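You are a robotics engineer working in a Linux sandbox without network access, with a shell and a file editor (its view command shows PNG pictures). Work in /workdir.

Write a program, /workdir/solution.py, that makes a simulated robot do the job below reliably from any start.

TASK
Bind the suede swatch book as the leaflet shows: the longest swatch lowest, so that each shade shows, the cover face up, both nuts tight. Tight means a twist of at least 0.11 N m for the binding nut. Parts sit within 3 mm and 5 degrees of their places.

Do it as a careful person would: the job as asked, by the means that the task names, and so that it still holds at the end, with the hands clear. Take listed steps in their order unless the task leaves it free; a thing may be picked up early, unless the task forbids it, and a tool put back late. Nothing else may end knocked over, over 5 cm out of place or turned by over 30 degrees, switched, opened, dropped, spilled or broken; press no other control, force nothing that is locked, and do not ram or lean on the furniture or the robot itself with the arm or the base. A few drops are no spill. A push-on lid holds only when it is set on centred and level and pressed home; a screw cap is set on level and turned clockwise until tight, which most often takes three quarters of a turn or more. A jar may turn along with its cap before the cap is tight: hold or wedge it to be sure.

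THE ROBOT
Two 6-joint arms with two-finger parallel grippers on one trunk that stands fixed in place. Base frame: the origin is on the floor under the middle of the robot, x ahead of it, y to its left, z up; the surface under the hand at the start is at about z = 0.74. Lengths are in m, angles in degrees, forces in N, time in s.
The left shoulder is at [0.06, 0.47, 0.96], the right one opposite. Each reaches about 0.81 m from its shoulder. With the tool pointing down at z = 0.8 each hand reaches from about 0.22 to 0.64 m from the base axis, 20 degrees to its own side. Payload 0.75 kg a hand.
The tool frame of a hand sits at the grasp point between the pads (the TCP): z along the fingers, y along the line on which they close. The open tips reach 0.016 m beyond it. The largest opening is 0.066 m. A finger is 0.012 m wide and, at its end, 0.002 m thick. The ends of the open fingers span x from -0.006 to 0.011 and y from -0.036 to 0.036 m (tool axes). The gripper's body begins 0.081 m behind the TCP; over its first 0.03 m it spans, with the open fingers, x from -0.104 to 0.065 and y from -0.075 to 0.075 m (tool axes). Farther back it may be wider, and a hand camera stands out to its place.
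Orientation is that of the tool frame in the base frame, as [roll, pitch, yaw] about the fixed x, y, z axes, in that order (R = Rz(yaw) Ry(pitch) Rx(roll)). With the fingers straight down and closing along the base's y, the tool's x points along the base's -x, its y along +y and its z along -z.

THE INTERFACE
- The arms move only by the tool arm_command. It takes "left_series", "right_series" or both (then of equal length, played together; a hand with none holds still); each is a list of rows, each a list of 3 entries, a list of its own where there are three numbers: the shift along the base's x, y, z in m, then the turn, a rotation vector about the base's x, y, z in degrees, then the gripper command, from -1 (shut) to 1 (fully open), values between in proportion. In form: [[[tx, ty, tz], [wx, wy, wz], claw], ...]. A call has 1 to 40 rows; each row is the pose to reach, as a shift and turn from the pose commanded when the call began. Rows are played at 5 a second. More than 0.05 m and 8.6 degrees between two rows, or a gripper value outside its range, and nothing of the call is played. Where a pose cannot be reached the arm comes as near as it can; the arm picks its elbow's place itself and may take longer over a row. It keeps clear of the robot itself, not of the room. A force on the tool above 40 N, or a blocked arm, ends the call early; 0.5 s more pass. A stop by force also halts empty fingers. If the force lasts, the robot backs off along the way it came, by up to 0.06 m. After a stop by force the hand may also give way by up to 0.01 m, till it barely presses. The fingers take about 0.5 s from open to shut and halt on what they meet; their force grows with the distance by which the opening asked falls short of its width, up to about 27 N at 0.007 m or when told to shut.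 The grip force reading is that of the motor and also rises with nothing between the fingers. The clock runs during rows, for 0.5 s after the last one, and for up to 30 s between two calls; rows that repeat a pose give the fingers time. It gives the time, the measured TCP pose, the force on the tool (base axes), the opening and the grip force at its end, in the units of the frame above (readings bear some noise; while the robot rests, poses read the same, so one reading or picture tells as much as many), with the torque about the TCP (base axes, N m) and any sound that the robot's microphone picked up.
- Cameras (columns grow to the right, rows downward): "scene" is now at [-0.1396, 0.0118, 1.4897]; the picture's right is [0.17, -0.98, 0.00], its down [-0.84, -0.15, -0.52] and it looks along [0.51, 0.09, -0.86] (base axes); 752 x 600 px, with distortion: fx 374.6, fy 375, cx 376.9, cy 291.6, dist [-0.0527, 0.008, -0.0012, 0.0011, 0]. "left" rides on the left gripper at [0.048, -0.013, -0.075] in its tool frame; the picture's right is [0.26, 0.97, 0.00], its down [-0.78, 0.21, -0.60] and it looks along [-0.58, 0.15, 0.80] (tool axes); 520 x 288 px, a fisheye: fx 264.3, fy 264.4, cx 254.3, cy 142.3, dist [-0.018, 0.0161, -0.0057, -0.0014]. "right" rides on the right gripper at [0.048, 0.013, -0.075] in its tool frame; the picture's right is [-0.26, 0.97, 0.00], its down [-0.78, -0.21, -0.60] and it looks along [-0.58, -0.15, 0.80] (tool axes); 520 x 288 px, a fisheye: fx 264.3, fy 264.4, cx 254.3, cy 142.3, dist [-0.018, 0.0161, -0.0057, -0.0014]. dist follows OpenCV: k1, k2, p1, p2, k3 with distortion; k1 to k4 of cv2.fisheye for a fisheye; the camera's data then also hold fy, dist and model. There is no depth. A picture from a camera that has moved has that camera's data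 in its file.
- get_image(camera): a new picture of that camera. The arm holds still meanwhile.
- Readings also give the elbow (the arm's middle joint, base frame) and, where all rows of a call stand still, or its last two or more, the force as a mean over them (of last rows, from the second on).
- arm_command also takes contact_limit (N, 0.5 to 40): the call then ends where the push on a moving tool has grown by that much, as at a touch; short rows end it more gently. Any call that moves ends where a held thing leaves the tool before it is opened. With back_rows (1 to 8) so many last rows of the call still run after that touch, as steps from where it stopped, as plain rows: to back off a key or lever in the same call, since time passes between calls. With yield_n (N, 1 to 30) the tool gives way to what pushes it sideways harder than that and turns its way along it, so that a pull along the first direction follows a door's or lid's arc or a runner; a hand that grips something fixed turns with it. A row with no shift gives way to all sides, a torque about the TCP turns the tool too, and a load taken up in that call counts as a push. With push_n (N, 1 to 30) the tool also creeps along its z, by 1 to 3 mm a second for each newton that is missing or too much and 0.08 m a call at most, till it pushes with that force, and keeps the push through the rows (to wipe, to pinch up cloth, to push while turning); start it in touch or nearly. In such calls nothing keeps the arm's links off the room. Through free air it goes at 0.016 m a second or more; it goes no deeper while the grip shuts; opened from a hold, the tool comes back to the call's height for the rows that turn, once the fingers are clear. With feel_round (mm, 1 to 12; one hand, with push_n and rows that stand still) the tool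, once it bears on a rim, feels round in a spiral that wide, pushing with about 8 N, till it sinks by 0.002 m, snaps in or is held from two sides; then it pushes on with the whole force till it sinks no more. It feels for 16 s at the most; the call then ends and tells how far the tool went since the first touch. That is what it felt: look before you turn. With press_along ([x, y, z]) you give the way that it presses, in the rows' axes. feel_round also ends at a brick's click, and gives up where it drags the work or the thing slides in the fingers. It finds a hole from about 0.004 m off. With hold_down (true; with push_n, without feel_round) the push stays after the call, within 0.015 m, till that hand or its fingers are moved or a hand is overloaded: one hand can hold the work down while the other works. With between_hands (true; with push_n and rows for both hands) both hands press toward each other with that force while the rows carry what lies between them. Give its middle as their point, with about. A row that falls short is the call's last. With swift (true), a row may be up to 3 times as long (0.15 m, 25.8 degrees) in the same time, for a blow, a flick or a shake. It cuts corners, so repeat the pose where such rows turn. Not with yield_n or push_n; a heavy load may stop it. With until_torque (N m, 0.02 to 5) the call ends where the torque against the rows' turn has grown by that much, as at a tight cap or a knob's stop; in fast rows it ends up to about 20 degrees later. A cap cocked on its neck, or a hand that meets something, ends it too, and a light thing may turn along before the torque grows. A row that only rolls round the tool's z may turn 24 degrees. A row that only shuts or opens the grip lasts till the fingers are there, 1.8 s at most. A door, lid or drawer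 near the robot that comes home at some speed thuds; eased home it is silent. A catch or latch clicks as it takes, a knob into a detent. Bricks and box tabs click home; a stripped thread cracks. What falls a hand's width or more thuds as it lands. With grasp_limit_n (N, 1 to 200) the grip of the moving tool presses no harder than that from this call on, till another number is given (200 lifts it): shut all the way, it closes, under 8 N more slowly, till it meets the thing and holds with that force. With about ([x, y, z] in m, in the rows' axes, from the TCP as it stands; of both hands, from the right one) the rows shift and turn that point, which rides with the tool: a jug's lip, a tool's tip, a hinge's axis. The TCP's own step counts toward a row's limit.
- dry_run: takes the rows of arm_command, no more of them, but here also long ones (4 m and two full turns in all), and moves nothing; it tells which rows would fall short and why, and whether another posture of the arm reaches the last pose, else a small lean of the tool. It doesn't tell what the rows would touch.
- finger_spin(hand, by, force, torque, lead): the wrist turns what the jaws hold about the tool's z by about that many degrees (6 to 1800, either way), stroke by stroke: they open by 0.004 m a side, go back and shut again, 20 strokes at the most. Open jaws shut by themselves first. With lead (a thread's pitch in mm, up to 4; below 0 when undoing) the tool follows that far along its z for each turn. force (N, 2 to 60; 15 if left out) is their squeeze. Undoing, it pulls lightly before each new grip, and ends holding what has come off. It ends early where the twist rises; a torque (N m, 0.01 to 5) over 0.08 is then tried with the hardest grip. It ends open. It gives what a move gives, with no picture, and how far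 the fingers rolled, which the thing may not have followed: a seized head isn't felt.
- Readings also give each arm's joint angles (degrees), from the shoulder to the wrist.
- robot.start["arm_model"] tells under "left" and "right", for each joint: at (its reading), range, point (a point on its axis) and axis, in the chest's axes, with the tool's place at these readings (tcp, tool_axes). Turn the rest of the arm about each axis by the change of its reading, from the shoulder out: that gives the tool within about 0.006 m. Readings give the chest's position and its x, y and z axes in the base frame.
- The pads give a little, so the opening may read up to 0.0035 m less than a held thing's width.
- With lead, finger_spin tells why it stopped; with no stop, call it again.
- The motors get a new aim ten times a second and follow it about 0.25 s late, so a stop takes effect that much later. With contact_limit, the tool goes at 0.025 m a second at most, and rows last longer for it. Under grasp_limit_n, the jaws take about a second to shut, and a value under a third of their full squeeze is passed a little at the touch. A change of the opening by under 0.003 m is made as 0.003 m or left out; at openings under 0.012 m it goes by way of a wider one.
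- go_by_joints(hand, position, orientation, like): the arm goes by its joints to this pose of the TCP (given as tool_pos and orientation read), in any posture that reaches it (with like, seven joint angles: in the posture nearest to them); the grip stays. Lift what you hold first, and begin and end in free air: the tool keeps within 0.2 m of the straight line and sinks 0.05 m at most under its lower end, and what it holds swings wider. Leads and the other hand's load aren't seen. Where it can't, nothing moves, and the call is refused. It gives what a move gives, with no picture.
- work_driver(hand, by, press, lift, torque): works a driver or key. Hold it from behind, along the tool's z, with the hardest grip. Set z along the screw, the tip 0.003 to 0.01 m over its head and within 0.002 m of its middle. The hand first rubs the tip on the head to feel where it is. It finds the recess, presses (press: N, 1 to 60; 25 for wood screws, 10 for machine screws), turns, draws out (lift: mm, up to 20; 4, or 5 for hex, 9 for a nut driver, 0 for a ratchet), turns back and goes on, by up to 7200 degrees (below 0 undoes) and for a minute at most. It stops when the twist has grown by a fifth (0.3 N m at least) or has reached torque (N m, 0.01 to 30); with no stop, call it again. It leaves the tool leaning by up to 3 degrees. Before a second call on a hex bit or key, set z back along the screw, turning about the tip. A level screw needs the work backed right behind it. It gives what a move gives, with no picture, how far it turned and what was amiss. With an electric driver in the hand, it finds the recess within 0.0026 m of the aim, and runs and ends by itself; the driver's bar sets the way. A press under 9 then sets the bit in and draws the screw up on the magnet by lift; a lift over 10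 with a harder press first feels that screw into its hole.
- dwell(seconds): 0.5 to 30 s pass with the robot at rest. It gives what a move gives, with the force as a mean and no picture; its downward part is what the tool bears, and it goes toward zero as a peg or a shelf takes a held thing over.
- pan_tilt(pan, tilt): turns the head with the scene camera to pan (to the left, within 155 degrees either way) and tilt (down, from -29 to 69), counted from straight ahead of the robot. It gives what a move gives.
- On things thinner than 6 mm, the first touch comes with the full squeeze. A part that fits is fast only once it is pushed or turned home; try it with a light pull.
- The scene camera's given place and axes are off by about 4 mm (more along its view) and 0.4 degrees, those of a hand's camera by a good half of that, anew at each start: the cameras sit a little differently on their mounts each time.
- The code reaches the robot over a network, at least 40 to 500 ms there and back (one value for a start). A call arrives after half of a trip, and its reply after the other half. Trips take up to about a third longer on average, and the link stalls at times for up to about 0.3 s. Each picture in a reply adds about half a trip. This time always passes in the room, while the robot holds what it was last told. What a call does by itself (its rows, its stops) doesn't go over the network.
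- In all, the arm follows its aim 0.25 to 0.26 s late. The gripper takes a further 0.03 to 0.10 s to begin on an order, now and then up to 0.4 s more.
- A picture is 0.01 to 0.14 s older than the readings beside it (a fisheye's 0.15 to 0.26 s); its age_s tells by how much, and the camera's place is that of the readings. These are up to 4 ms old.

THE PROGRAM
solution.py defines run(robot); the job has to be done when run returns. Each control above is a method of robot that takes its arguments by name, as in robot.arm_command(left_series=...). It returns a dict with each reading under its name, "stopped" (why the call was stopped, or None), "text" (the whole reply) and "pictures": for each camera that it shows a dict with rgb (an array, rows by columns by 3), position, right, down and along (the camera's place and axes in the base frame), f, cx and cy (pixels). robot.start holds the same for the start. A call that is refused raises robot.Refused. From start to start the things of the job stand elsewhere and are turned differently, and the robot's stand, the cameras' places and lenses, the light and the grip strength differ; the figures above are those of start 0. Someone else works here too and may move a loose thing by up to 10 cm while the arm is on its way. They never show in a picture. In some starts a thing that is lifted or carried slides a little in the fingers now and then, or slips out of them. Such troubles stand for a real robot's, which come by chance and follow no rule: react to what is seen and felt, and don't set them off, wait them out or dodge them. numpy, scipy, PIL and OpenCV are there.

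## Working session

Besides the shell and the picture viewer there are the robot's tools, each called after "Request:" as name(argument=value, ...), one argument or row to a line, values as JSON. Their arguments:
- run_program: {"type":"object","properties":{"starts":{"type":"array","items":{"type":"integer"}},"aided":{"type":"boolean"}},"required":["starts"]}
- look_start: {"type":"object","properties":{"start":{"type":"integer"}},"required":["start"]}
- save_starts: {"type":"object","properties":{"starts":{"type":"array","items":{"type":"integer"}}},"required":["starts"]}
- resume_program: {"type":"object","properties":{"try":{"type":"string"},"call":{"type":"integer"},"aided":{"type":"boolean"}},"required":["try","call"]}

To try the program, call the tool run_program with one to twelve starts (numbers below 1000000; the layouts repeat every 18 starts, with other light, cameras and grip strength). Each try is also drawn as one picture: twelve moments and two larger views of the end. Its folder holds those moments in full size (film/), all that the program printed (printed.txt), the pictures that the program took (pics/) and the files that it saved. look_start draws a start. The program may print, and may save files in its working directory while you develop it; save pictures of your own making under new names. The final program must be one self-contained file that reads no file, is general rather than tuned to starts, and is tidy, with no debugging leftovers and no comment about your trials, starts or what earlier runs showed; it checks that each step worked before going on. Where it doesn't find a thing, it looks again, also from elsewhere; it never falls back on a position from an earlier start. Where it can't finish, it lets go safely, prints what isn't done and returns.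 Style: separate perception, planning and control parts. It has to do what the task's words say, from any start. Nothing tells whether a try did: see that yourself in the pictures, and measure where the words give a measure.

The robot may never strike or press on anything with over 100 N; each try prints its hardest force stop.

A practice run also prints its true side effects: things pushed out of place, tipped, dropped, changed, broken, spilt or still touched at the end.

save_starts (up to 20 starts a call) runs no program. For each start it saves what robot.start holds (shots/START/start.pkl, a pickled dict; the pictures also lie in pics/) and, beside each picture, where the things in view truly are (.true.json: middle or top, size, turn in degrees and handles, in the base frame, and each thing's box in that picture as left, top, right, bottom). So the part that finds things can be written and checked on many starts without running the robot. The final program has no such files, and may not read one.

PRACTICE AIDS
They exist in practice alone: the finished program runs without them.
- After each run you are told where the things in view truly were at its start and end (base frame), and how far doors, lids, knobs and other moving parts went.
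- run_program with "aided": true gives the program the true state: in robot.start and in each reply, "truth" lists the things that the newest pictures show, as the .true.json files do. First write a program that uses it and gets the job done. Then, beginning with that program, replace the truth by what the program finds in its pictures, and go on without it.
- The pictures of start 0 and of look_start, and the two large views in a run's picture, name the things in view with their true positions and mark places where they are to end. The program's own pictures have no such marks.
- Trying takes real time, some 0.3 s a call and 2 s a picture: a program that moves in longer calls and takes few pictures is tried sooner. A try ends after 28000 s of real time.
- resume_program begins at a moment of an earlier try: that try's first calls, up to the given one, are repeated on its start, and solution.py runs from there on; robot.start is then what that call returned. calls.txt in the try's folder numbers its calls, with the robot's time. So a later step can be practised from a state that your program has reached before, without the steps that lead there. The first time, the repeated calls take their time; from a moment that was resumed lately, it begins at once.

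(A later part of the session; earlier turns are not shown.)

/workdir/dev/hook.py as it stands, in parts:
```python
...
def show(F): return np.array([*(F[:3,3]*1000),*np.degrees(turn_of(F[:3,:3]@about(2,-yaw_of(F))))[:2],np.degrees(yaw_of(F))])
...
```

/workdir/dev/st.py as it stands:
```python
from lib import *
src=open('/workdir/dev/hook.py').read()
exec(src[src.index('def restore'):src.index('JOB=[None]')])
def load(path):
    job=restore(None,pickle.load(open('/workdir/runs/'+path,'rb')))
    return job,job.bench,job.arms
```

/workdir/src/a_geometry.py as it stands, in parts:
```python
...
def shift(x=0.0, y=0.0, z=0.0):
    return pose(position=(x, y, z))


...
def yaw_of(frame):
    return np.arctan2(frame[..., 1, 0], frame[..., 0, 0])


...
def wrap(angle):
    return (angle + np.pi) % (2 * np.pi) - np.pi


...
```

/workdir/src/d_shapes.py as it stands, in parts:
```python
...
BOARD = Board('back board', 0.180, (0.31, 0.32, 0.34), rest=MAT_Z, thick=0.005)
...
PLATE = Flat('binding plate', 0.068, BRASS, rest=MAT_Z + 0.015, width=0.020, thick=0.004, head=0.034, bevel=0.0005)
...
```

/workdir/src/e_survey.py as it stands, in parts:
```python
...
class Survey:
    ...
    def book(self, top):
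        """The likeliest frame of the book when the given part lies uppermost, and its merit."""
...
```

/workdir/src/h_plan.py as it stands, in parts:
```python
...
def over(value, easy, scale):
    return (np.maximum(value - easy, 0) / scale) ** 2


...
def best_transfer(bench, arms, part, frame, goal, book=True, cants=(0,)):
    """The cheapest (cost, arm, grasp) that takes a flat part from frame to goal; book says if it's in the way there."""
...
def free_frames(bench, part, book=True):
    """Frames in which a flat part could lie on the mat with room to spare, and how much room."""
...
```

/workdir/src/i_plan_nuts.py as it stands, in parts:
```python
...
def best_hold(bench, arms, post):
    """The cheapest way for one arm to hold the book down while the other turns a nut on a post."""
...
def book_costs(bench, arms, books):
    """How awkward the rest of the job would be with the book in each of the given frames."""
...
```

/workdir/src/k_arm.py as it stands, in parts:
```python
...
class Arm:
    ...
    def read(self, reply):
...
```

View /workdir/runs/058_start11/film.png

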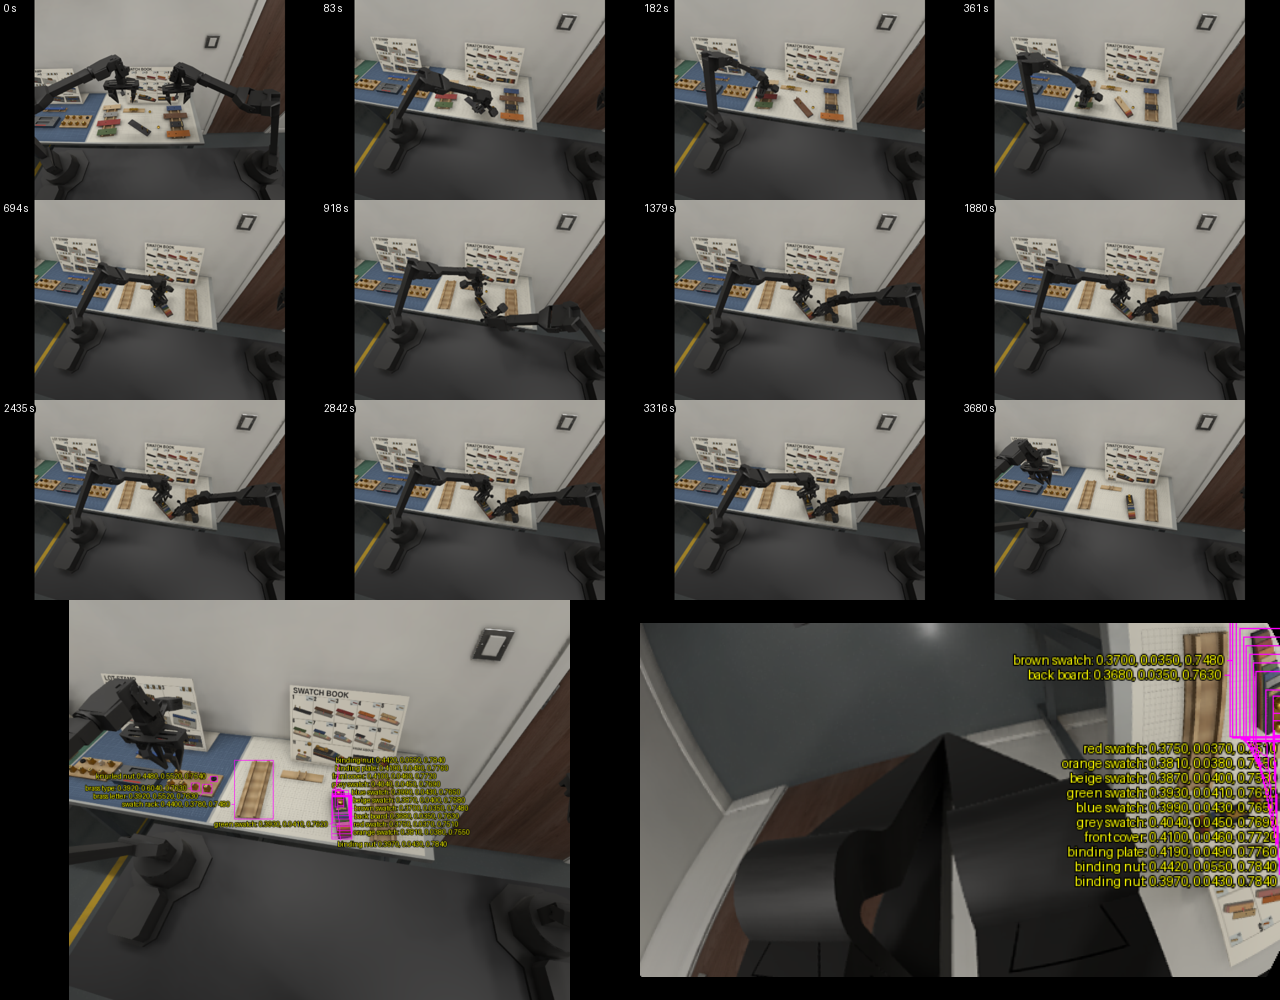

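```bash
cd /workdir/dev; cat > t63.py <<'E'
import glob,re,json,numpy as np
for f in sorted(glob.glob('/workdir/runs/05[258]*/trace.txt')):
    n=int(re.findall(r'start(\d+)',f)[0]); TT=json.load(open(f'/workdir/shots/{n}/pics/000_scene.true.json'))['things']
    l=[x for x in open(f) if x.startswith('stock')][0]; out=[]
    for name,v in re.findall(r'(\w+) \[([^\]]*)\]',l.split('nuts')[0]):
        v=np.array(v.split(),float)
        if name=='book': p=v[:2]+53*np.array([np.cos(np.radians(v[2])),np.sin(np.radians(v[2]))]); name='back'
        else: p=v[:2]
        t=[t for t in TT if t['name'].startswith(name) and 'nut' not in t['name']][0]; out.append(np.linalg.norm(p-1000*np.array(t['centre'][:2])))
    for v in re.findall(r'\[([^\]]*)\]',l.split('nuts')[1]):
        out.append(min(np.linalg.norm(np.array(v.split(),float)-1000*np.array(t['centre'][:2])) for t in TT if t['name']=='binding nut'))
    L=open(f).read(); big=[m for m in re.findall(r'(find_(?:flat|nut|book) v\d+ [a-z ]*)\[\s*(\S+)\s+(\S+)',L) if np.hypot(float(m[1]),float(m[2]))>11]
    print(f.split('/')[-2],np.round(out).astype(int),big)
E
python t63.py; cat > t64.py <<'E'
from st import *
import time
job,b,arms=load('058_start11/st_bindbrown.pkl')
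board=b.book@shift(z=BOARD.thick); frames,room=free_frames(b,BOARD,book=False); books=frames@shift(z=-BOARD.thick)
moves=np.linalg.norm((books-b.book)[:,:2,3],axis=1)/0.1+np.abs(wrap(yaw_of(books)-yaw_of(board)))/2
bc=book_costs(b,arms,books); costs=bc+moves+over(-room,-0.025,0.01); print('stay',book_costs(b,arms,b.book[None]),len(books))
for i in np.argsort(costs)[:14]:
    c=best_transfer(b,arms,BOARD,board,frames[i],book=False)[0]
    bb=copy.copy(b); bb.book=books[i]; bb.loose={}; bb.top=PLATE; t=time.time()
    print(show(books[i])[[0,1,5]],'%.1f %.1f room %.0f transfer %.1f'%(bc[i],costs[i],room[i]*1000,c),['%.1f'%best_hold(bb,arms,p).cost for p in (0,1)],'%.1fs'%(time.time()-t))
E
python t64.py; grep -m3 -A22 "=====.*brown" ../runs/058_start11/trace.txt | cut -c1-120 | tail -14
```

```text
052_start0 [12 13 10 11 12 11 13 12 11 12 13 10] [('find_book v11 back board ', '-16.9', '13.2')]
052_start1 [ 7  9  6  6  6  6 10  5  8  9  5  4] []
052_start2 [ 8  8  8  7 10  7 10 10  8  9  5 10] [('find_book v12 back board ', '10.7', '-3.3')]
052_start5 [4 8 1 7 1 1 9 2 8 5 4 1] []
055_start13 [ 7  6  9  3 10  7  4 11  4  7  6  6] [('find_book v12 back board ', '2.0', '-14.7')]
055_start16 [4 6 3 5 2 3 6 2 6 3 3 3] []
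055_start3 [12 11 17 10 18 16 11 18 10 14 18 14] [('find_book v10 back board ', '10.6', '-4.3')]
055_start6 [14 13 15 11 18 14 14 18 12 16 17 17] [('find_book v10 back board ', '11.6', '-5.4')]
055_start7 [3 2 3 3 3 3 3 4 3 3 4 5] []
055_start8 [4 3 5 3 4 4 3 3 4 4 3 3] []
058_start10 [ 5  5  4  5  5  6  6  4  5  5 12  3] [('find_book v12 back board ', '12.6', '6.1')]
058_start11 [ 8  9  9  9  9  8  9  9  9  9  9 10] []
058_start12 [2 2 4 2 3 4 2 3 2 1 3 4] []
058_start13 [ 7  6  9  5 10  7  4 11  4  7  4  6] [('find_book v12 back board ', '1.8', '-14.7')]
058_start14 [ 9 11  6 12  5  8 11  4 11  8 11  5] []
058_start15 [5 6 6 5 6 6 6 6 5 6 8 9] []
058_start17 [ 7  6  9  5 11  9  6  9  5  8  5  7] []
058_start9 [11 13 12 11 14 11 15 14 12 13 14 12] []
stay [ 198.80] 1706
[ 402.00  124.00 -135.00] 9.8 12.4 room 18 transfer 3.3 ['2.0', '6.4'] 0.3s
[ 402.00  136.00 -135.00] 10.3 12.5 room 24 transfer 3.3 ['2.7', '6.2'] 0.3s
[318.00 124.00 -90.00] 10.8 12.8 room 19 transfer 3.3 ['0.7', '6.6'] 0.3s
[ 354.00  148.00 -105.00] 11.2 13.2 room 21 transfer 3.3 ['1.2', '5.3'] 0.3s
[ 414.00  136.00 -135.00] 10.5 13.4 room 17 transfer 3.3 ['1.8', '4.2'] 0.3s
[ 342.00  136.00 -105.00] 11.8 13.4 room 25 transfer 3.3 ['1.4', '6.2'] 0.3s
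[ 354.00  136.00 -105.00] 11.1 13.4 room 17 transfer 3.3 ['1.2', '5.6'] 0.3s
[318.00 136.00 -90.00] 12.0 13.6 room 27 transfer 3.3 ['0.7', '6.1'] 0.3s
[ 342.00  124.00 -105.00] 11.7 13.6 room 19 transfer 3.3 ['1.4', '5.9'] 0.3s
[ 414.00  124.00 -135.00] 9.9 13.7 room 12 transfer 3.3 ['1.9', '4.1'] 0.3s
[ 402.00  148.00 -135.00] 11.5 13.7 room 29 transfer 3.3 ['2.4', '6.2'] 0.3s
[ 354.00  160.00 -105.00] 11.6 13.7 room 21 transfer 3.3 ['1.1', '5.5'] 0.2s
[ 342.00  148.00 -105.00] 12.0 13.8 room 29 transfer 3.3 ['1.3', '5.7'] 0.3s
[330.00 124.00 -90.00] 11.3 13.8 room 15 transfer 3.3 ['0.6', '6.3'] 0.3s
    glide z5.9 [-0.2 -0.1 -1.2 -0.3 -0.1  0.1] F [-2.6  3.6  2.5]
    glide z1.9 [-0.2  0.2  0.1 -0.2 -0.1  0.0] F [-1.8  2.9  4.4]
  find_held v14 back board [-0.0  0.0  0.1 -0.1  0.0 -0.0] 0.95 0.95 0.80 nan 0.66 0.74
lay_down left t=96 stretch 0.482
  find_held v15 back board [-0.0  0.1  0.0  0.0  0.1 -0.0] 0.94 0.97 0.80 nan 0.73 0.70
    glide z13.0 [-0.4  0.4  0.5 -0.2  0.0  0.3] F [-0.3  0.2  1.1]
    glide z8.0 [-0.1  0.5  0.5 -0.0 -0.1 -0.2] F [-0.9  1.3  0.9]
    glide z5.0 [-0.4 -0.1  0.2 -0.3  0.0  0.1] F [-1.2  2.0  3.4]
take left brown swatch t=121 stretch 0.492
  find_flat v16 brown swatch [-0.5 -1.2 -0.6  0.0 -0.0  0.1] 0.80 0.85 0.83 nan 0.62 0.79
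  find_flat v17 brown swatch [-0.0 -0.0 -0.0 -0.0 -0.0 -0.0] 0.81 0.84 0.82 nan 0.50 0.64
    glide z22.9 [-1.9 -0.4 -2.9 -0.2  0.6  0.0] F [-7.2  7.9  1.6]
    glide z17.9 [-0.9  0.4 -2.0 -0.2  0.6  0.0] F [-6.7  7.4  2.0]
    glide z13.9 [-0.9  0.7 -1.2 -0.3  0.6  0.1] F [-7.3  9.1  1.5]
```

```bash
cd /workdir; wc -l src/*.py; cat src/h_plan.py
```

```text
   171 src/a_geometry.py
   262 src/b_camera.py
   116 src/c_fit.py
   160 src/d_shapes.py
   216 src/e_survey.py
   109 src/f_locate.py
   371 src/h_plan.py
   179 src/i_plan_nuts.py
   228 src/k_arm.py
   173 src/m_hands.py
    97 src/n_flats.py
   150 src/o_nuts.py
   211 src/p_job.py
  2443 total


# ======================================================================================
# Planning: what stands on the bench, and the room that a hand takes
# ======================================================================================

TIP = np.array([0.0047, 0, 0.0165])      # midway between the fingertips, in the tool's frame
CARRY_Z = MAT_Z + POST_HEIGHT + 0.03     # fingertips and loads travel at least this high
HOPELESS = 60.0                          # a plan that costs more isn't tried
STROKE = np.radians(310)                 # how far the wrist rolls at one go
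SPARE = 0.016                            # the jaws open this much wider than what they take


class Block:
    """A box between two corners in a frame; lean shears it along x as it rises."""

    def __init__(self, frame, low, high, lean=0.0):
        self.frame, self.low, self.high, self.lean = frame, np.array(low), np.array(high), lean

    def clearance(self, points):
        local = apply(inverse(self.frame), points)
        local[..., 0] -= self.lean * local[..., 2]
        return np.maximum(self.low - local, local - self.high).max(-1)

    def footprint(self):
        return apply(self.frame, lattice_of(*zip(self.low, self.high)))[:, :2]


ROBOT = Block(np.eye(4), (-1, -1, 0), (0.21, 1, 0.84))       # the arms keep their hands out of this


def flat_block(part, frame):
    return Block(frame, (part.head, -part.width / 2, -part.thick), (part.tail, part.width / 2, 0))


def flat_points(part):
    return lattice_of(np.linspace(part.head, part.tail, 13), np.linspace(-0.5, 0.5, 3) * part.width, [-part.thick])


def stand_under(part, frame):
    """The base and the two rails on which a part is laid out."""
    middle = levelled(frame @ shift(part.middle), MAT_Z)
    length, width, rail, gauge = (0.17, 0.04, 0.0055, 0.0135) if part is PLATE else (0.09, 0.075, 0.01, 0.028)
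    return [Block(middle, (-length / 2, -width / 2, 0), (length / 2, width / 2, 0.006))] + [
        Block(middle, (x - rail / 2, -width / 2, 0), (x + rail / 2, width / 2, part.rest - MAT_Z)) for x in (-gauge, gauge)]


def finger_points(opening):
    rows = []
    for side in (-1, 1):
        near, far, outer, back = finger_corners(opening, side)
        edges = np.vstack([np.linspace(near, far, 3), np.linspace(near, outer, 6), np.linspace(far, back, 6)])
        rows += [edges, edges + [0, side * 0.002, 0]]
    return np.vstack(rows)


BODY = np.vstack([lattice_of(np.linspace(-0.035, 0.035, 4), np.linspace(-0.075, 0.075, 8), [-0.075]),
                  lattice_of([-0.035, 0.035], [-0.075, 0.075], [-0.13]),
                  lattice_of(np.linspace(-0.11, -0.05, 4), [-0.025, 0, 0.025], [-0.081]),
                  lattice_of([-0.11, 0.065], [-0.025, 0.025], [-0.135, -0.072]),
                  lattice_of([-0.04, 0.04], [-0.04, 0.04], [-0.2])])
EXTREMES = np.array([[0, -0.035, 0.016], [0, 0.035, 0.016], [-0.11, 0, -0.072], [0.065, 0, -0.072],
                     [0, -0.08, -0.075], [0, 0.08, -0.075]])


def hand_points(arm):
    """Points all over the hand and the flat part that it may hold, in the tool's frame."""
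    load = [apply(arm.held[1], flat_points(arm.held[0]))] if arm.held and arm.held[0] in PILE else []
    return np.vstack([BODY, finger_points(arm.width)] + load)


def forearm_frame(arm, tool):
    """A frame at the elbow, with z toward the wrist."""
    _, axes, points = arm.kin.chain(arm.calibration.joints(tool) + arm.calibration.values[:6])
    along = (points[3] - points[2]) / arm.kin.fore
    return arm.calibration.stand @ pose(np.stack([np.cross(axes[2], along), axes[2], along], 1), points[2])


def arm_blocks(arm, tool):
    """Boxes round an arm from the elbow on, with its fingers shut."""
    return [Block(tool, (-0.02, -0.025, -0.08), (0.02, 0.025, 0.0)),
            Block(tool, (-0.11, -0.025, -0.135), (0.065, 0.025, -0.072)),
            Block(tool, (-0.035, -0.075, -0.135), (0.035, 0.075, -0.075)),
            Block(tool, (-0.04, -0.04, -arm.kin.hand - 0.03), (0.04, 0.04, -0.135)),
            Block(forearm_frame(arm, tool), (-0.035, -0.035, 0), (0.035, 0.035, arm.kin.fore))]


class Bench:
    """Where things are believed to be, in the world frame."""

    def __init__(self):
        self.leaflet = self.book = None
        self.top = BOARD
        self.loose = {}          # the frames of the flat parts that aren't in the book or in a hand
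        self.nuts = []           # those of the nuts on the mat
        self.capped = {}         # for each post with a nut on, the height of that nut's underside in the book
        self.stands = {}         # the blocks on which each flat part was laid out
        self.holder = []         # the blocks of an arm that holds the book down

    @property
    def unbound(self):
        """The flat parts that are still to go into the book, in their order."""
        return PILE[PILE.index(self.top) + 1:]

    @property
    def bare_posts(self):
        return [post for post in (0, 1) if post not in self.capped]

    def post_tip(self, post):
        return self.book @ shift(HOLE_X[post], 0, POST_HEIGHT)

    def note(self, part, frame):
        """Takes note of a thing that has been set down."""
        if part is BOARD:
            self.book = levelled(frame, MAT_Z)
        elif part is NUT:
            self.nuts.append(shift(*frame[:2, 3], MAT_Z))
        else:
            self.loose[part] = frame

    def add_to_book(self, part, book):
        self.top, self.book = part, book
        self.loose.pop(part, None)

    def with_holder(self, blocks):
        bench = copy.copy(self)
        bench.holder = blocks
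        return bench

    def shift_all_but_book(self, offset):
        self.leaflet = offset @ self.leaflet
        self.loose = {part: offset @ frame for part, frame in self.loose.items()}
        self.nuts = [offset @ nut for nut in self.nuts]
        for blocks in self.stands.values():
            for block in blocks:
                block.frame = offset @ block.frame

    def tall_blocks(self):
        wide, high = LEAFLET_SIZE
        return [Block(self.leaflet, (-0.005, -wide / 2, 0), (0.14, wide / 2, high), LEAFLET_LEAN),
                Block(self.leaflet, (0.135, -1, 0), (1, 1, 1))] + self.holder

    def book_blocks(self):
        """The posts first, then the pile."""
        if self.book is None:
            return []
        pile = PILE[:PILE.index(self.top) + 1]
        posts = Block(self.book, (HOLE_X[0] - 0.009, -0.009, 0), (HOLE_X[1] + 0.009, 0.009, POST_HEIGHT + 0.005))
        return [posts] + [flat_block(part, self.book @ shift(z=top_of(part))) for part in pile]

    def blocks(self, without=None, book=True):
        """Everything that a hand must keep clear of, but for one flat part or nut."""
        blocks = self.tall_blocks() + [block for stand in self.stands.values() for block in stand]
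        blocks += [flat_block(part, frame) for part, frame in self.loose.items() if part is not without]
        blocks += [Block(nut, (-0.01, -0.01, 0), (0.01, 0.01, NUT_HEIGHT)) for nut in self.nuts if nut is not without]
        return blocks + (self.book_blocks() if book else [])

    def bears(self, stand):
        """Whether a flat part lies over a stand."""
        return any(stand[0].clearance(levelled(frame @ shift(part.middle), MAT_Z)[:3, 3][None])[0] < 0.02
                   for part, frame in self.loose.items())

    def floor_under(self, part, frame):
        """The height of what a flat part would rest on, were it set down where frame is."""
        middle = apply(frame, [[part.middle, 0, 0]])
        blocks = [block for stand in self.stands.values() for block in stand[:1]]
        over_stand = any(block.clearance(middle * [1, 1, 0] + [0, 0, MAT_Z + 0.003])[0] < 0 for block in blocks)
        return part.rest if over_stand else MAT_Z

    def on_table(self, points):
        """Which points lie among the things that are known to stand on the table."""
        known = [block for stand in self.stands.values() for block in stand] + self.book_blocks()
        hull = cv2.convexHull(np.vstack([block.footprint() for block in known]).astype(np.float32))[:, 0]
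        edges, spokes = np.roll(hull, -1, 0) - hull, points[..., None, :2] - hull
        inside = (edges[:, 0] * spokes[..., 1] - edges[:, 1] * spokes[..., 0]) / np.linalg.norm(edges, axis=1)
        return inside.min(-1) > -0.015


def clearance(blocks, points):
    """The least room between some blocks and each set of points."""
    low, high = points.reshape(-1, 3).min(0), points.reshape(-1, 3).max(0)
    room = np.full(points.shape[:-2], 0.05)
    for block in blocks:
        corners = block.footprint()
        if (corners.min(0) < high[:2] + 0.05).all() and (corners.max(0) > low[:2] - 0.05).all():
            room = np.minimum(room, block.clearance(points).min(-1))
    return room


# ======================================================================================
# Planning: grasps, places and ways
# ======================================================================================

def over(value, easy, scale):
    return (np.maximum(value - easy, 0) / scale) ** 2


def hand_pose(x, y, z, yaw, lean=0.0, cant=0.0):
    """The tool's pose for fingertips at x, y, z, with the camera toward yaw and the hand leaning away from it."""
    x, y, z, yaw, lean, cant = np.broadcast_arrays(x, y, z, yaw, lean, cant)
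    rotation = about(2, yaw) @ about(0, cant) @ about(1, -lean) @ np.diag([1.0, -1, -1])
    return pose(rotation, np.stack([x, y, z], -1)) @ shift(*-TIP)


def posture_cost(arm, tools):
    """A stretched arm moves coarsely; a straight wrist, a joint near its limit or a hand near the robot is no better."""
    joints = arm.calibration.joints(tools)
    stretch, margin = arm.kin.stretch(joints + arm.calibration.values[:6]), arm.kin.margin(joints)
    cost = over(stretch, 0.5, 0.045) + over(-joints[..., 4], -0.8, 0.25) + over(-margin, -0.25, 0.1)
    room = ROBOT.clearance(apply(tools, EXTREMES)).min(-1)
    cost += over(-room, -0.02, 0.01) + sum(8 * np.exp(-((joints - bad) ** 2).sum(-1) / 0.3 ** 2) for bad in arm.shunned)
    return np.where((stretch < 0.594) & (margin > 0.1) & (joints[..., 4] > 0.33) & (room > 0), cost, np.inf)


def crowding_cost(blocks, tools, opening):
    body, fingers = apply(tools, BODY), apply(tools, finger_points(opening))
    room = np.minimum(clearance(blocks, body), body[..., 2].min(-1) - MAT_Z)
    return (over(-room, -0.015, 0.006) + over(-clearance(blocks, fingers), -0.004, 0.0018)
            + over(-fingers[..., 2].min(-1), -MAT_Z, 0.0004))


def flat_grasps(part, places=None, shallow=(0, 1), cants=(0,)):
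    """Grasps across a flat part by its edges, in the part's frame, and how little each is liked.

    The fingertips of a shallow grasp stay clear of what the part lies on. Those that hold the plate
    may reach only a little below it, for they come down on the cover.
    """
    if part is PLATE:
        places, cants = [0], (0, -6, 6, -12, 12)
    elif places is None:
        places = np.arange(-0.024, min(part.tail - 0.015, 0.065), 0.004)
    leans = np.radians([-10, 0, 10, 20, 25, 30, 35])
    x, yaw, lean, cant, shallow = lattice_of(places, [0, np.pi], leans, np.radians(cants), shallow).T
    skew, corner = np.abs(np.sin(cant)) * part.width / 2, 0.005 * np.abs(np.sin(lean))
    depth = np.where(shallow, -0.0004 - corner, 0.0016 - corner if part is PLATE else 0.0012 + 0.4 * skew)
    cost = (((lean - 0.38) / 0.4) ** 2 + over(lean, 0.53, 0.05) + (cant / 0.15) ** 2 + over(skew, 0, 0.001)
            + (x / 0.05) ** 2 + ((x - part.middle) / 0.09) ** 2 + over(-x * np.cos(yaw), 0.015, 0.02) + 3 * shallow)
    able = (shallow == 0) | (cant == 0)
    return hand_pose(x, 0, -part.thick - depth, yaw, lean, cant)[able], cost[able]


def best_transfer(bench, arms, part, frame, goal, book=True, cants=(0,)):
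    """The cheapest (cost, arm, grasp) that takes a flat part from frame to goal; book says if it's in the way there."""
    grasps, liking = flat_grasps(part, cants=cants)
    opening, best = part.width + SPARE, (np.inf, None, None)
    here, there = bench.blocks(part, book=part is not BOARD), bench.blocks(part, book=book)
    for arm in arms:
        cost = liking + 0.5 * posture_cost(arm, frame @ grasps) + posture_cost(arm, goal @ grasps)
        able = np.isfinite(cost)
        if able.any():
            cost[able] += (crowding_cost(here, frame @ grasps[able], opening)
                           + crowding_cost(there, goal @ grasps[able], opening))
            best = min(best, (cost.min(), arm, grasps[np.argmin(cost)]), key=lambda option: option[0])
    return best


def seat_of(book, part):
    """Where a part is let go on the posts: a little above its place, for the fingertips reach below it."""
    return book @ shift(z=top_of(part) + 0.005)


def best_binding(bench, arms, part, frame):
    """The cheapest (cost, arm, grasp, frame) that takes a flat part to the posts; the plate fits either way round."""
    ends = [frame, part.reversed(frame)] if part is PLATE else [frame]
    options = [(*best_transfer(bench, arms, part, end, seat_of(bench.book, part), book=False), end) for end in ends]
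    return options[0] if options[0][0] < 10 else min(options, key=lambda option: option[0])


def free_frames(bench, part, book=True):
    """Frames in which a flat part could lie on the mat with room to spare, and how much room."""
    x, y, yaw = lattice_of(np.arange(0.27, 0.56, 0.012), np.arange(-0.2, 0.4, 0.012), np.arange(24) * np.pi / 12).T
    frames = flat_pose(x, y, MAT_Z + part.thick, yaw)
    frames = frames[bench.on_table(apply(frames, part.corners())).all(1)]
    points = apply(frames, flat_points(part) + [0, 0, 0.002])
    room = clearance([Block(block.frame, block.low - [0, 0, 0.03], block.high + [0, 0, 0.03], block.lean)
                      for block in bench.blocks(part, book)], points)
    return frames[room > 0.012], room[room > 0.012]


def free_stands(bench, part):
    """Frames in which a flat part could lie on an empty stand of its kind."""
    empty = [stand[0].frame for owner, stand in bench.stands.items()
             if (owner is PLATE) == (part is PLATE) and not bench.bears(stand)]
    return [spot @ flat_pose(0, 0, part.rest - MAT_Z + part.thick, yaw) @ shift(-part.middle)
            for spot in empty for yaw in (0, np.pi)]


def best_staging(bench, arms, part, frame):
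    """(arm, grasp, goal) that sets a flat part down where it can be taken to the posts from, or None."""
    on_mat, _ = free_frames(bench, part)
    grasps, liking = flat_grasps(part, [0.0], [1])
    reach = sum(np.minimum((liking + posture_cost(arm, on_mat[:, None] @ grasps)).min(1), 50) for arm in arms)
    best, least = None, HOPELESS
    for goal in free_stands(bench, part) + list(on_mat[np.argsort(reach)[:60:4]]):
        cost, arm, grasp = best_transfer(bench, arms, part, frame, goal, cants=(0, -6, 6))
        if cost < least:
            cost += best_binding(bench, arms, part, goal)[0]
            if cost < least:
                best, least = (arm, grasp, goal), cost
    return best


def best_viewpoints(bench, arms, place):
    """An arm, and two poses of it for looks down at a place from unlike sides; or None."""
    yaw, lean = lattice_of(np.arange(12) * np.pi / 6, [0.35, 0.0, -0.3]).T
    off = 0.067 - 0.09 * lean
    tools = hand_pose(place[0] + off * np.cos(yaw), place[1] + off * np.sin(yaw), CARRY_Z + 0.02, yaw, lean)
    eyes = (tools @ arms[0].calibration.mount)[:, :3, 3]
    alike = over(-np.linalg.norm(eyes - eyes[:, None], axis=2), -0.07, 0.015)
    single = crowding_cost(bench.blocks(), tools, Arm.OPENING) + over(-lean, -0.35, 0.3)
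    costs = np.array([posture_cost(arm, tools) + single for arm in arms])
    pairs = 1.01 * costs[:, :, None] + costs[:, None, :] + alike
    arm, first, second = np.unravel_index(np.argmin(pairs), pairs.shape)
    return (arms[arm], tools[[first, second]]) if np.isfinite(pairs.min()) else None


def side_viewpoint(bench, arm, over_posts):
    """A tool pose near the one given, from which the camera sees both posts past the fingers and their load."""
    x, y, z, yaw = lattice_of(np.arange(-0.075, 0.076, 0.015), np.arange(-0.105, 0.106, 0.015), [0.03, 0.05, 0.07],
                              np.radians([0, -30, 30, -60, 60])).T
    tools = bench.book @ flat_pose(x, y, z, yaw) @ inverse(bench.book) @ over_posts
    into_camera = inverse(tools @ arm.calibration.mount) @ bench.book
    low = top_of(bench.top)

    def hidden(points):
        return 1 - arm.last_view.shows(arm.last_view.image_of(apply(into_camera, points)), 5).mean(1)
    around_posts = lattice_of([-0.031, -0.015, 0.015, 0.031], [-0.008, 0.008], [(low + POST_HEIGHT) / 2, POST_HEIGHT])
    edges = lattice_of(np.linspace(-0.04, 0.05, 7), [-0.026, 0.026], [low])
    swing = np.abs(arm.calibration.joints(tools) - arm.calibration.joints(over_posts)).max(1)
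    cost = (30 * hidden(around_posts) + 6 * hidden(edges) + (x ** 2 + y ** 2 + z ** 2) / 0.1 ** 2 + yaw ** 2
            + 0.3 * posture_cost(arm, tools) + over(swing, 1.4, 0.05) + 3 * ~bench.on_table(tools[:, :3, 3]))
    best = np.argsort(cost)[:200]
    halfway = bench.book @ flat_pose(x / 2, y / 2, z / 2, yaw / 2)[best] @ inverse(bench.book) @ over_posts
    room = np.minimum(*(clearance(bench.tall_blocks(), apply(way, hand_points(arm))) for way in (tools[best], halfway)))
    return tools[best[np.argmin(cost[best] + over(-room, -0.025, 0.005))]]


def way_between(arm, start, end, winding, pull_in, rise, count=41):
    """Tool poses along which the wrist swings round the shoulder while the hand keeps its lean."""
    s = np.linspace(0, 1, count)
    bulge = np.sin(np.pi * s)
    headings = [np.arctan2(tool[1, 1], tool[0, 1]) for tool in (start, end)]
    leans = [about(2, -heading) @ tool[:3, :3] for heading, tool in zip(headings, (start, end))]
    sweep = wrap(headings[1] - headings[0]) + 2 * np.pi * winding
    easing = Rotation.from_rotvec(s[:, None] * turn_of(leans[1] @ leans[0].T)).as_matrix()
    rotations = about(2, headings[0] + s * sweep) @ easing @ leans[0]
    first, last = (complex(*(tool[:3, 3] - arm.kin.hand * tool[:3, 2] - arm.kin.shoulder)[:2]) for tool in (start, end))
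    wrist = ((abs(first) + s * (abs(last) - abs(first)) - pull_in * bulge)
             * np.exp(1j * (np.angle(first) + s * np.angle(last / first))))
    places = np.stack([wrist.real, wrist.imag, 0 * s], 1) + arm.kin.shoulder + arm.kin.hand * rotations[:, :, 2]
    places[:, 2] = start[2, 3] + s * (end[2, 3] - start[2, 3]) + rise * bulge
    return pose(rotations, places)


def best_way(bench, arm, end):
    """Joints along a way through free air to the given tool pose, or None."""
    points, best, least = hand_points(arm), None, np.inf
    for winding, pull_in, rise in lattice_of([0, -1, 1], [0, 0.06, 0.13, -0.06], [0.01, 0.06, 0.14]):
        tools = way_between(arm, arm.tool, end, winding, pull_in, rise)
        joints = arm.calibration.joints(tools)
        if np.abs(np.diff(joints, axis=0)).max() > 0.6 or arm.kin.margin(joints[3:]).min() < 0.02:
            continue
        room = np.minimum(clearance(bench.tall_blocks() + bench.book_blocks()[:1], apply(tools, points)),
                          ROBOT.clearance(apply(tools, EXTREMES)).min(-1))
        wanted = np.minimum(0.025, min(room[0], room[-1]) + 0.04 * np.sin(np.linspace(0, np.pi, len(room))))
        cost = over(wanted - room, 0, 0.004).max() + 8 * abs(pull_in) + 8 * rise + over(-joints[:, 4].min(), -0.5, 0.2)
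        if arm.held:
            cost += 3 * np.mean(~bench.on_table(tools[:, :3, 3]))
        if cost < least:
            best, least = joints, cost
    return best
```

```bash
cd /workdir; cat src/i_plan_nuts.py src/p_job.py
```

```text
# ======================================================================================
# Planning: the nuts, and a place for the book at which all of the job can be done
# ======================================================================================

UPRIGHT = np.diag([1.0, -1, -1])         # the axes of a hand that points straight down


def upright_cost(arm, places):
    """The cost of a hand that points straight down at the given places, whichever way it's rolled."""
    outward = np.arctan2(*(places - arm.kin.shoulder)[..., 1::-1].T).T
    return np.minimum(*(posture_cost(arm, pose(about(2, outward + yaw) @ UPRIGHT, places)) for yaw in (0, np.pi)))


def at_roll(arm, frame, point, roll):
    """The frame turned about its z so that the hand which brings point there has the given roll."""
    frames = frame @ pose(about(2, np.arange(180) * np.pi / 90))
    return frames[np.argmin(np.abs(arm.calibration.joints(frames @ inverse(point))[:, 5] - roll))]


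def swept_points(arm, tip):
    """Rolls of an upright hand over a post's tip, and points of that hand and its forearm for each."""
    tools = tip @ pose(about(2, np.arange(36) * np.pi / 18) @ UPRIGHT, (0, 0, 0.012))
    rolls = arm.calibration.joints(tools)[:, 5]
    order = [index for index in np.argsort(rolls) if abs(rolls[index]) <= STROKE / 2]
    forearm = apply(forearm_frame(arm, tools[order[0]]),
                    lattice_of([-0.035, 0.035], [-0.035, 0.035], np.linspace(0, arm.kin.fore, 8)))
    return rolls[order], np.array([np.vstack([apply(tools[index], BODY), forearm]) for index in order])


def free_stroke(blocks, rolls, points):
    """The first and the last roll of the longest clockwise stroke that keeps clear of the blocks."""
    room = np.minimum(clearance(blocks, points), clearance(blocks, points + [0, 0, 0.03]))
    edges = np.flatnonzero(np.diff(np.concatenate([[0], room > 0.015, [0]]))).reshape(-1, 2)
    low, high = max(edges, key=lambda run: run[1] - run[0], default=(0, 1))
    return rolls[high - 1], rolls[low]


def holding_poses():
    """Poses, in the book's frame, of shut fingers on a swatch's tail, and how little each is liked."""
    yaw, lean, cant = lattice_of(np.arange(16) * np.pi / 8, np.radians([-35, -20, 0, 20, 30]), np.radians([-30, 0, 30])).T
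    z = top_of(SWATCHES[1]) + 0.005 * np.abs(np.sin(lean))
    return hand_pose(SWATCHES[1].tail - 0.006, 0, z, yaw, lean, cant), (lean / 0.7) ** 2 + (cant / 0.5) ** 2


def best_hold(bench, arms, post):
    """The cheapest way for one arm to hold the book down while the other turns a nut on a post."""
    poses, liking = holding_poses()
    tools, best = bench.book @ poses, SimpleNamespace(cost=np.inf)
    crowding = crowding_cost(bench.blocks(book=False) + bench.book_blocks()[:1], tools, 0)
    for turner, holder in (arms, arms[::-1]):
        costs = (liking + crowding + 0.5 * posture_cost(holder, tools)
                 + 3 * upright_cost(turner, bench.post_tip(post)[None, :3, 3] + [0, 0, 0.015]))
        if costs.min() == np.inf:
            continue
        rolls, points = swept_points(turner, bench.post_tip(post))
        for index in np.argsort(costs):
            if costs[index] >= best.cost:
                break
            blocks = arm_blocks(holder, tools[index])
            first, last = free_stroke(bench.tall_blocks() + blocks, rolls, points)
            cost = costs[index] + over(last - first, -STROKE, 1.5) + over(last - first, -2.3, 0.15)
            if cost < best.cost:
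                best = SimpleNamespace(cost=cost, turner=turner, holder=holder, pose=poses[index], blocks=blocks,
                                       first=first, last=last)
    return best


def nut_grasps(lean):
    """Grasps of a nut from all round, in its frame. An upright hand has the nut close to its own axis."""
    yaw, off = np.arange(24) * np.pi / 12, 0 if lean else 0.003
    return hand_pose(off * np.cos(yaw), off * np.sin(yaw), 0.002 + 0.005 * abs(np.sin(lean)), yaw, lean)


def nut_viewpoint(tool):
    """A hand that leans toward its camera has to back off from a grasp to see what it's going to take."""
    return tool @ shift(z=-0.09) if tool[2, 0] < -0.1 else tool


def best_nut_grasp(bench, arm, nut, lean=0.0, without=None):
    """The cheapest (cost, grasp) of a nut that stands on the mat."""
    grasps = nut_grasps(lean)
    cost = (0.5 * posture_cost(arm, nut @ grasps) + (lean / 0.5) ** 2 + over(-lean, 0.2, 0.2)
            + crowding_cost(bench.blocks(nut if without is None else without), nut @ grasps, NUT.width + SPARE))
    if bench.holder:
        cost += np.max([crowding_cost(bench.holder, shift(z=height) @ nut @ grasps, NUT.width + SPARE)
                        for height in (0.02, 0.04, 0.06, 0.08)], 0) * 3
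    return cost.min(), grasps[np.argmin(cost)]


def free_places(bench, nut):
    """Places on the mat where a nut could stand with room round it."""
    places = lattice_of(np.arange(0.28, 0.56, 0.015), np.arange(-0.2, 0.42, 0.015), [MAT_Z])
    return places[bench.on_table(places) & (clearance(bench.blocks(nut), places[:, None] + [0, 0, 0.003]) > 0.03)]


def nut_spots(bench, hold, nut):
    """Free frames on the mat from which the turning arm can take a nut while the book is held, with their costs."""
    places = free_places(bench, nut)
    places = places[np.isfinite(upright_cost(hold.turner, places + [0, 0, 0.02]))]
    held = bench.with_holder(hold.blocks)
    spots = [(best_nut_grasp(held, hold.turner, shift(*place), without=nut)[0], shift(*place)) for place in places]
    return sorted(spots, key=lambda spot: spot[0])


def best_nut_staging(bench, arms, hold, nut):
    """The cheapest (cost, arm, grasp, goal) that brings a nut within reach of the turning arm."""
    best, spots = (np.inf, None, None, None), nut_spots(bench, hold, nut)
    for arm in arms:
        for lean in np.radians([0, 15, 30, -20, -40]):
            taking, grasp = best_nut_grasp(bench, arm, nut, lean)
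            for again, spot in spots:
                cost = taking + again + np.linalg.norm((spot - nut)[:2, 3]) / 0.15
                if cost < best[0] and np.isfinite(posture_cost(arm, spot @ nut_grasps(lean))).any():
                    placing, last = best_nut_grasp(bench, arm, spot, lean, without=nut)
                    if cost + placing < best[0]:
                        best = cost + placing, arm, grasp, spot @ last @ inverse(grasp)
    return best


def best_set_down(bench, arms, arm):
    """A frame in which an arm can get rid of what it holds, so that it can be taken afresh; or None."""
    part, frame = arm.held
    if part is NUT:
        goals = (pose(position=free_places(bench, None))[:, None] @ pose(about(2, np.arange(12) * np.pi / 6))).reshape(-1, 4, 4)
    else:
        goals = free_frames(bench, part, book=part is not BOARD)[0]
        goals = np.array(list(goals) + ([] if part is BOARD else free_stands(bench, part))).reshape(-1, 4, 4)
    tools = goals @ inverse(frame)
    costs = posture_cost(arm, tools) + np.linalg.norm((goals - bench.book)[:, :2, 3], axis=1) / 0.15
    if part not in (NUT, BOARD):
        costs += 3 * (goals[:, 2, 3] < part.rest)
    near = np.argsort(costs)[:400]
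    costs = costs[near] + crowding_cost(bench.blocks(book=part is not BOARD), tools[near], part.width + SPARE)
    ranked = [(costs[index], goals[near[index]]) for index in np.argsort(costs)[:12] if np.isfinite(costs[index])]
    if part not in (NUT, BOARD):
        ranked = [(cost + min(best_binding(bench, arms, part, goal)[0], 15), goal) for cost, goal in ranked]
    return min(ranked, key=lambda option: option[0], default=(0, None))[1]


def book_costs(bench, arms, books):
    """How awkward the rest of the job would be with the book in each of the given frames."""
    total = np.zeros(len(books))
    for part, frame in bench.loose.items():
        grasps, liking = flat_grasps(part, [-0.012, min(part.middle, 0.04)], [0])
        cheapest = np.full(len(books), 14.0)
        for arm in arms:
            ends = [frame, part.reversed(frame)] if part is PLATE else [frame]
            taking = liking + 0.5 * np.min([posture_cost(arm, end @ grasps) for end in ends], 0)
            able = taking < 10
            if able.any():
                placing = posture_cost(arm, seat_of(books, part)[:, None] @ grasps[able])
                cheapest = np.minimum(cheapest, (taking[able] + placing).min(1))
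        total += cheapest
    poses, liking = holding_poses()
    away = poses[:, 0, 2] < -0.45
    holding = [(liking[away] + 0.5 * posture_cost(arm, books[:, None] @ poses[away])).min(1) for arm in arms]
    for x in HOLE_X:
        tips = (books @ shift(x, 0, POST_HEIGHT + 0.015))[:, :3, 3]
        pairs = [3 * upright_cost(turner, tips) + hold for turner, hold in zip(arms, holding[::-1])]
        total += np.minimum(np.minimum(*pairs), 90)
    return total


def better_place_for_board(bench, arms):
    """(arm, grasp, goal) for a move of the bare board that is worth its trouble, or None."""
    board = bench.book @ shift(z=BOARD.thick)
    frames, room = free_frames(bench, BOARD, book=False)
    books = frames @ shift(z=-BOARD.thick)
    moves = np.linalg.norm((books - bench.book)[:, :2, 3], axis=1) / 0.1 + np.abs(wrap(yaw_of(books) - yaw_of(board))) / 2
    costs = book_costs(bench, arms, books) + moves + over(-room, -0.025, 0.01)
    staying = book_costs(bench, arms, bench.book[None])[0]
    for index in np.argsort(costs)[:12]:
        if costs[index] + 8 < staying:
            cost, arm, grasp = best_transfer(bench, arms, BOARD, board, frames[index], book=False)
            if cost < 11:
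                return arm, grasp, frames[index]
    return None


# ======================================================================================
# The job
# ======================================================================================

ROUGHLY = 0.016              # how far off a wide picture may place a thing


class Job:
    SETBACKS_A_STEP = 6

    def __init__(self, robot):
        self.hands = Hands(robot)
        self.bench, self.arms = self.hands.bench, self.hands.arms
        self.flats, self.nuts = FlatWork(self.hands), NutWork(self.hands)
        self.ready = False
        self.tight = set()

    # ---- knowing where things are

    def _find_flat(self, survey, part):
        """A loose part in a wide picture. One that has left its place lies on the mat, unless it's over a stand."""
        known = self.bench.loose.get(part)
        frame, merit = survey.flat(part, part.rest + part.thick if known is None else known[2, 3])
        if frame is None or part not in self.bench.stands:
            return frame, merit
        if known is not None and part.apart(frame, known) < ROUGHLY:
            return known, merit
        return survey.flat(part, self.bench.floor_under(part, frame) + part.thick)

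    def _take_stock(self, thorough=False):
        """Finds everything that is still to go into the book; gives the book's frame too, if it's seen.

        The hands join in the search if the head finds nothing plausible or, in a thorough one, nothing sure.
        """
        bench = self.bench
        book, nuts, loose = Sighting(), Sighting(), {part: Sighting() for part in bench.unbound}
        for count, survey in enumerate(self.hands.surveys(), 1):
            bench.leaflet = survey.leaflet
            book.improve(survey.book, bench.top)
            nuts.improve(survey.nuts, len(bench.bare_posts), bench.book if book.place is None else book.place)
            for part, sighting in loose.items():
                sighting.improve(self._find_flat, survey, part)
            least = min(sighting.merit for sighting in (book, nuts, *loose.values()))
            if least > (SURE if thorough or count < len(HEAD_VIEWS) else PLAUSIBLE):
                break
        bench.nuts = nuts.best or []
        for part, sighting in loose.items():
            if sighting.place is not None:
                bench.loose[part] = sighting.place
                bench.stands.setdefault(part, stand_under(part, sighting.place))
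        return book.place

    def _examine(self, part):
        """Takes a close look at a loose part, which may lie aslant, or be in the book after all."""
        bench = self.bench
        views = self.hands.close_views(apply(bench.loose[part], [part.middle, 0, 0]))
        frame = find_astray([Survey(view, bench.leaflet) for view in views], part, bench.loose[part])
        if frame is not None:
            bench.loose[part] = frame
            near = part.apart(frame, bench.book @ shift(z=top_of(part))) < ROUGHLY
            book = find_book(views, part, bench.book, 0.012) if near else None
            if book is not None and part.apart(frame, book @ shift(z=top_of(part))) < 0.003:
                bench.add_to_book(part, book)

    def _look_at_book(self, guess):
        """Sees just where the book is, and which of its posts have nuts on; says whether it was found."""
        bench, closed = self.bench, self.bench.top is PLATE
        views = self.hands.close_views(apply(guess, [0.02, 0, 0]))
        book = find_book(views, bench.top, guess, 0.03, () if closed else (0, 1))
        if book is not None:
            bench.book = book
        if book is not None and closed:
            nuts = {post: find_nut_on_post(views, bench.post_tip(post)) for post in (0, 1) if post not in self.tight}
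            bench.capped = {post: NUT_SEAT for post in self.tight}
            bench.capped.update({post: nut[2, 3] - MAT_Z for post, nut in nuts.items() if nut is not None})
        return book is not None

    def _get_ready(self):
        """Finds everything, and learns the errors of the arms and of the head."""
        bench, hands = self.bench, self.hands
        bench.book = from_head = needed(self._take_stock(), 'the back board is not to be seen')
        for arm in self.arms[::-1]:
            hands.calibrate(arm)
        if not self._look_at_book(from_head):
            raise Setback('the back board is not where it seemed to be')
        error = (bench.book - from_head) @ [BOARD.middle, 0, 0, 1]
        hands.head_error = shift(*error[:2])
        bench.shift_all_but_book(hands.head_error)
        self.ready = True

    def _start_afresh(self, thorough):
        """After a setback: frees the hands and finds out how things stand now."""
        bench = self.bench
        self._empty_hands()
        seen = self._take_stock(thorough)
        if bench.unbound and bench.unbound[0] in bench.loose:
            self._examine(bench.unbound[0])
        if seen is None or BOARD.apart(seen, bench.book) < ROUGHLY or not self._look_at_book(seen):
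            self._look_at_book(bench.book)

    def _empty_hands(self):
        self.hands.loosen()
        for arm in self.arms:
            if arm.held:
                self.hands.lay_down(arm, needed(best_set_down(self.bench, self.arms, arm), 'there is no free place'))

    # ---- the steps

    def _place_board(self):
        move = better_place_for_board(self.bench, self.arms)
        if move:
            arm, grasp, goal = move
            self.flats.take(arm, BOARD, self.bench.book @ shift(z=BOARD.thick), grasp)
            self.hands.lay_down(arm, goal)

    def _bind(self, part):
        bench = self.bench
        if bench.top is part:
            return
        if bench.top is BOARD:
            self._place_board()
        frame = needed(bench.loose.get(part), 'the %s is not to be seen' % part.name)
        cost, arm, grasp, frame = best_binding(bench, self.arms, part, frame)
        move = best_staging(bench, self.arms, part, frame) if cost > 15 else None
        if move:
            self.flats.take(move[0], part, frame, move[1])
            self.hands.lay_down(move[0], move[2])
            cost, arm, grasp, frame = best_binding(bench, self.arms, part, move[2])
        if cost > HOPELESS:
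            raise Setback('the %s is out of reach' % part.name)
        self.flats.take(arm, part, frame, grasp)
        self.flats.put_on_posts(arm)

    def _nut_for(self, hold):
        """A nut that the turning arm can take while the book is held; one that is out of its reach is fetched."""
        bench = self.bench
        if not bench.nuts:
            raise Setback('there is no nut to be seen')
        costs = [best_nut_grasp(bench.with_holder(hold.blocks), hold.turner, nut)[0] for nut in bench.nuts]
        if min(costs) > 6:
            moves = [(*best_nut_staging(bench, self.arms, hold, nut), nut) for nut in bench.nuts]
            cost, arm, grasp, goal, nut = min(moves, key=lambda move: move[0])
            if cost < min(min(costs), HOPELESS):
                self.nuts.take(arm, nut, grasp)
                self.hands.lay_down(arm, goal)
                return bench.nuts[-1]
        if min(costs) > HOPELESS:
            raise Setback('the nuts are out of reach')
        return bench.nuts[np.argmin(costs)]

    def _fasten(self, post):
        bench = self.bench
        if post in self.tight:
            return
        hold = best_hold(bench, self.arms, post)
        if hold.cost == np.inf:
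            raise Setback('the book is out of reach')
        if post in bench.capped:
            self.nuts.hold_book(hold)
            self.nuts.return_to_post(hold, post)
        else:
            nut = self._nut_for(hold)
            self.nuts.hold_book(hold)
            self.nuts.take(hold.turner, nut, best_nut_grasp(bench, hold.turner, nut)[1])
            self.nuts.start_on_post(hold, post)
        self.nuts.tighten(hold, post)
        self.tight.add(post)
        self.hands.park()

    # ---- seeing it through

    def _persist(self, step, *arguments):
        """Tries a step until it works, shunning the postures in which it went wrong; says whether it did."""
        for arm in self.arms:
            arm.shunned = []
        for attempt in range(self.SETBACKS_A_STEP):
            try:
                if attempt and self.ready:
                    self._start_afresh(thorough=attempt > 2)
                step(*arguments)
                return True
            except Setback as setback:
                print('Setback: %s.' % setback)
                if self.hands.working:
                    self.hands.working.shunned.append(self.hands.working.joints)
        return False

    def _stand_down(self):
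        self._empty_hands()
        self.hands.park()

    def left_undone(self):
        return (['the %s is not in the book' % part.name for part in self.bench.unbound]
                + ['the nut on post %d is not tight' % (post + 1) for post in (0, 1) if post not in self.tight])

    def do(self):
        steps = [(self._get_ready,)] + [(self._bind, part) for part in PILE[1:]] + [(self._fasten, post) for post in (0, 1)]
        for step in steps:
            if not self._persist(*step):
                break
        self.ready = False
        self._persist(self._stand_down)


def run(robot):
    job = Job(robot)
    job.do()
    undone = job.left_undone()
    print('Not done: %s.' % '; '.join(undone) if undone else 'The book is bound and both nuts are tight.')
```

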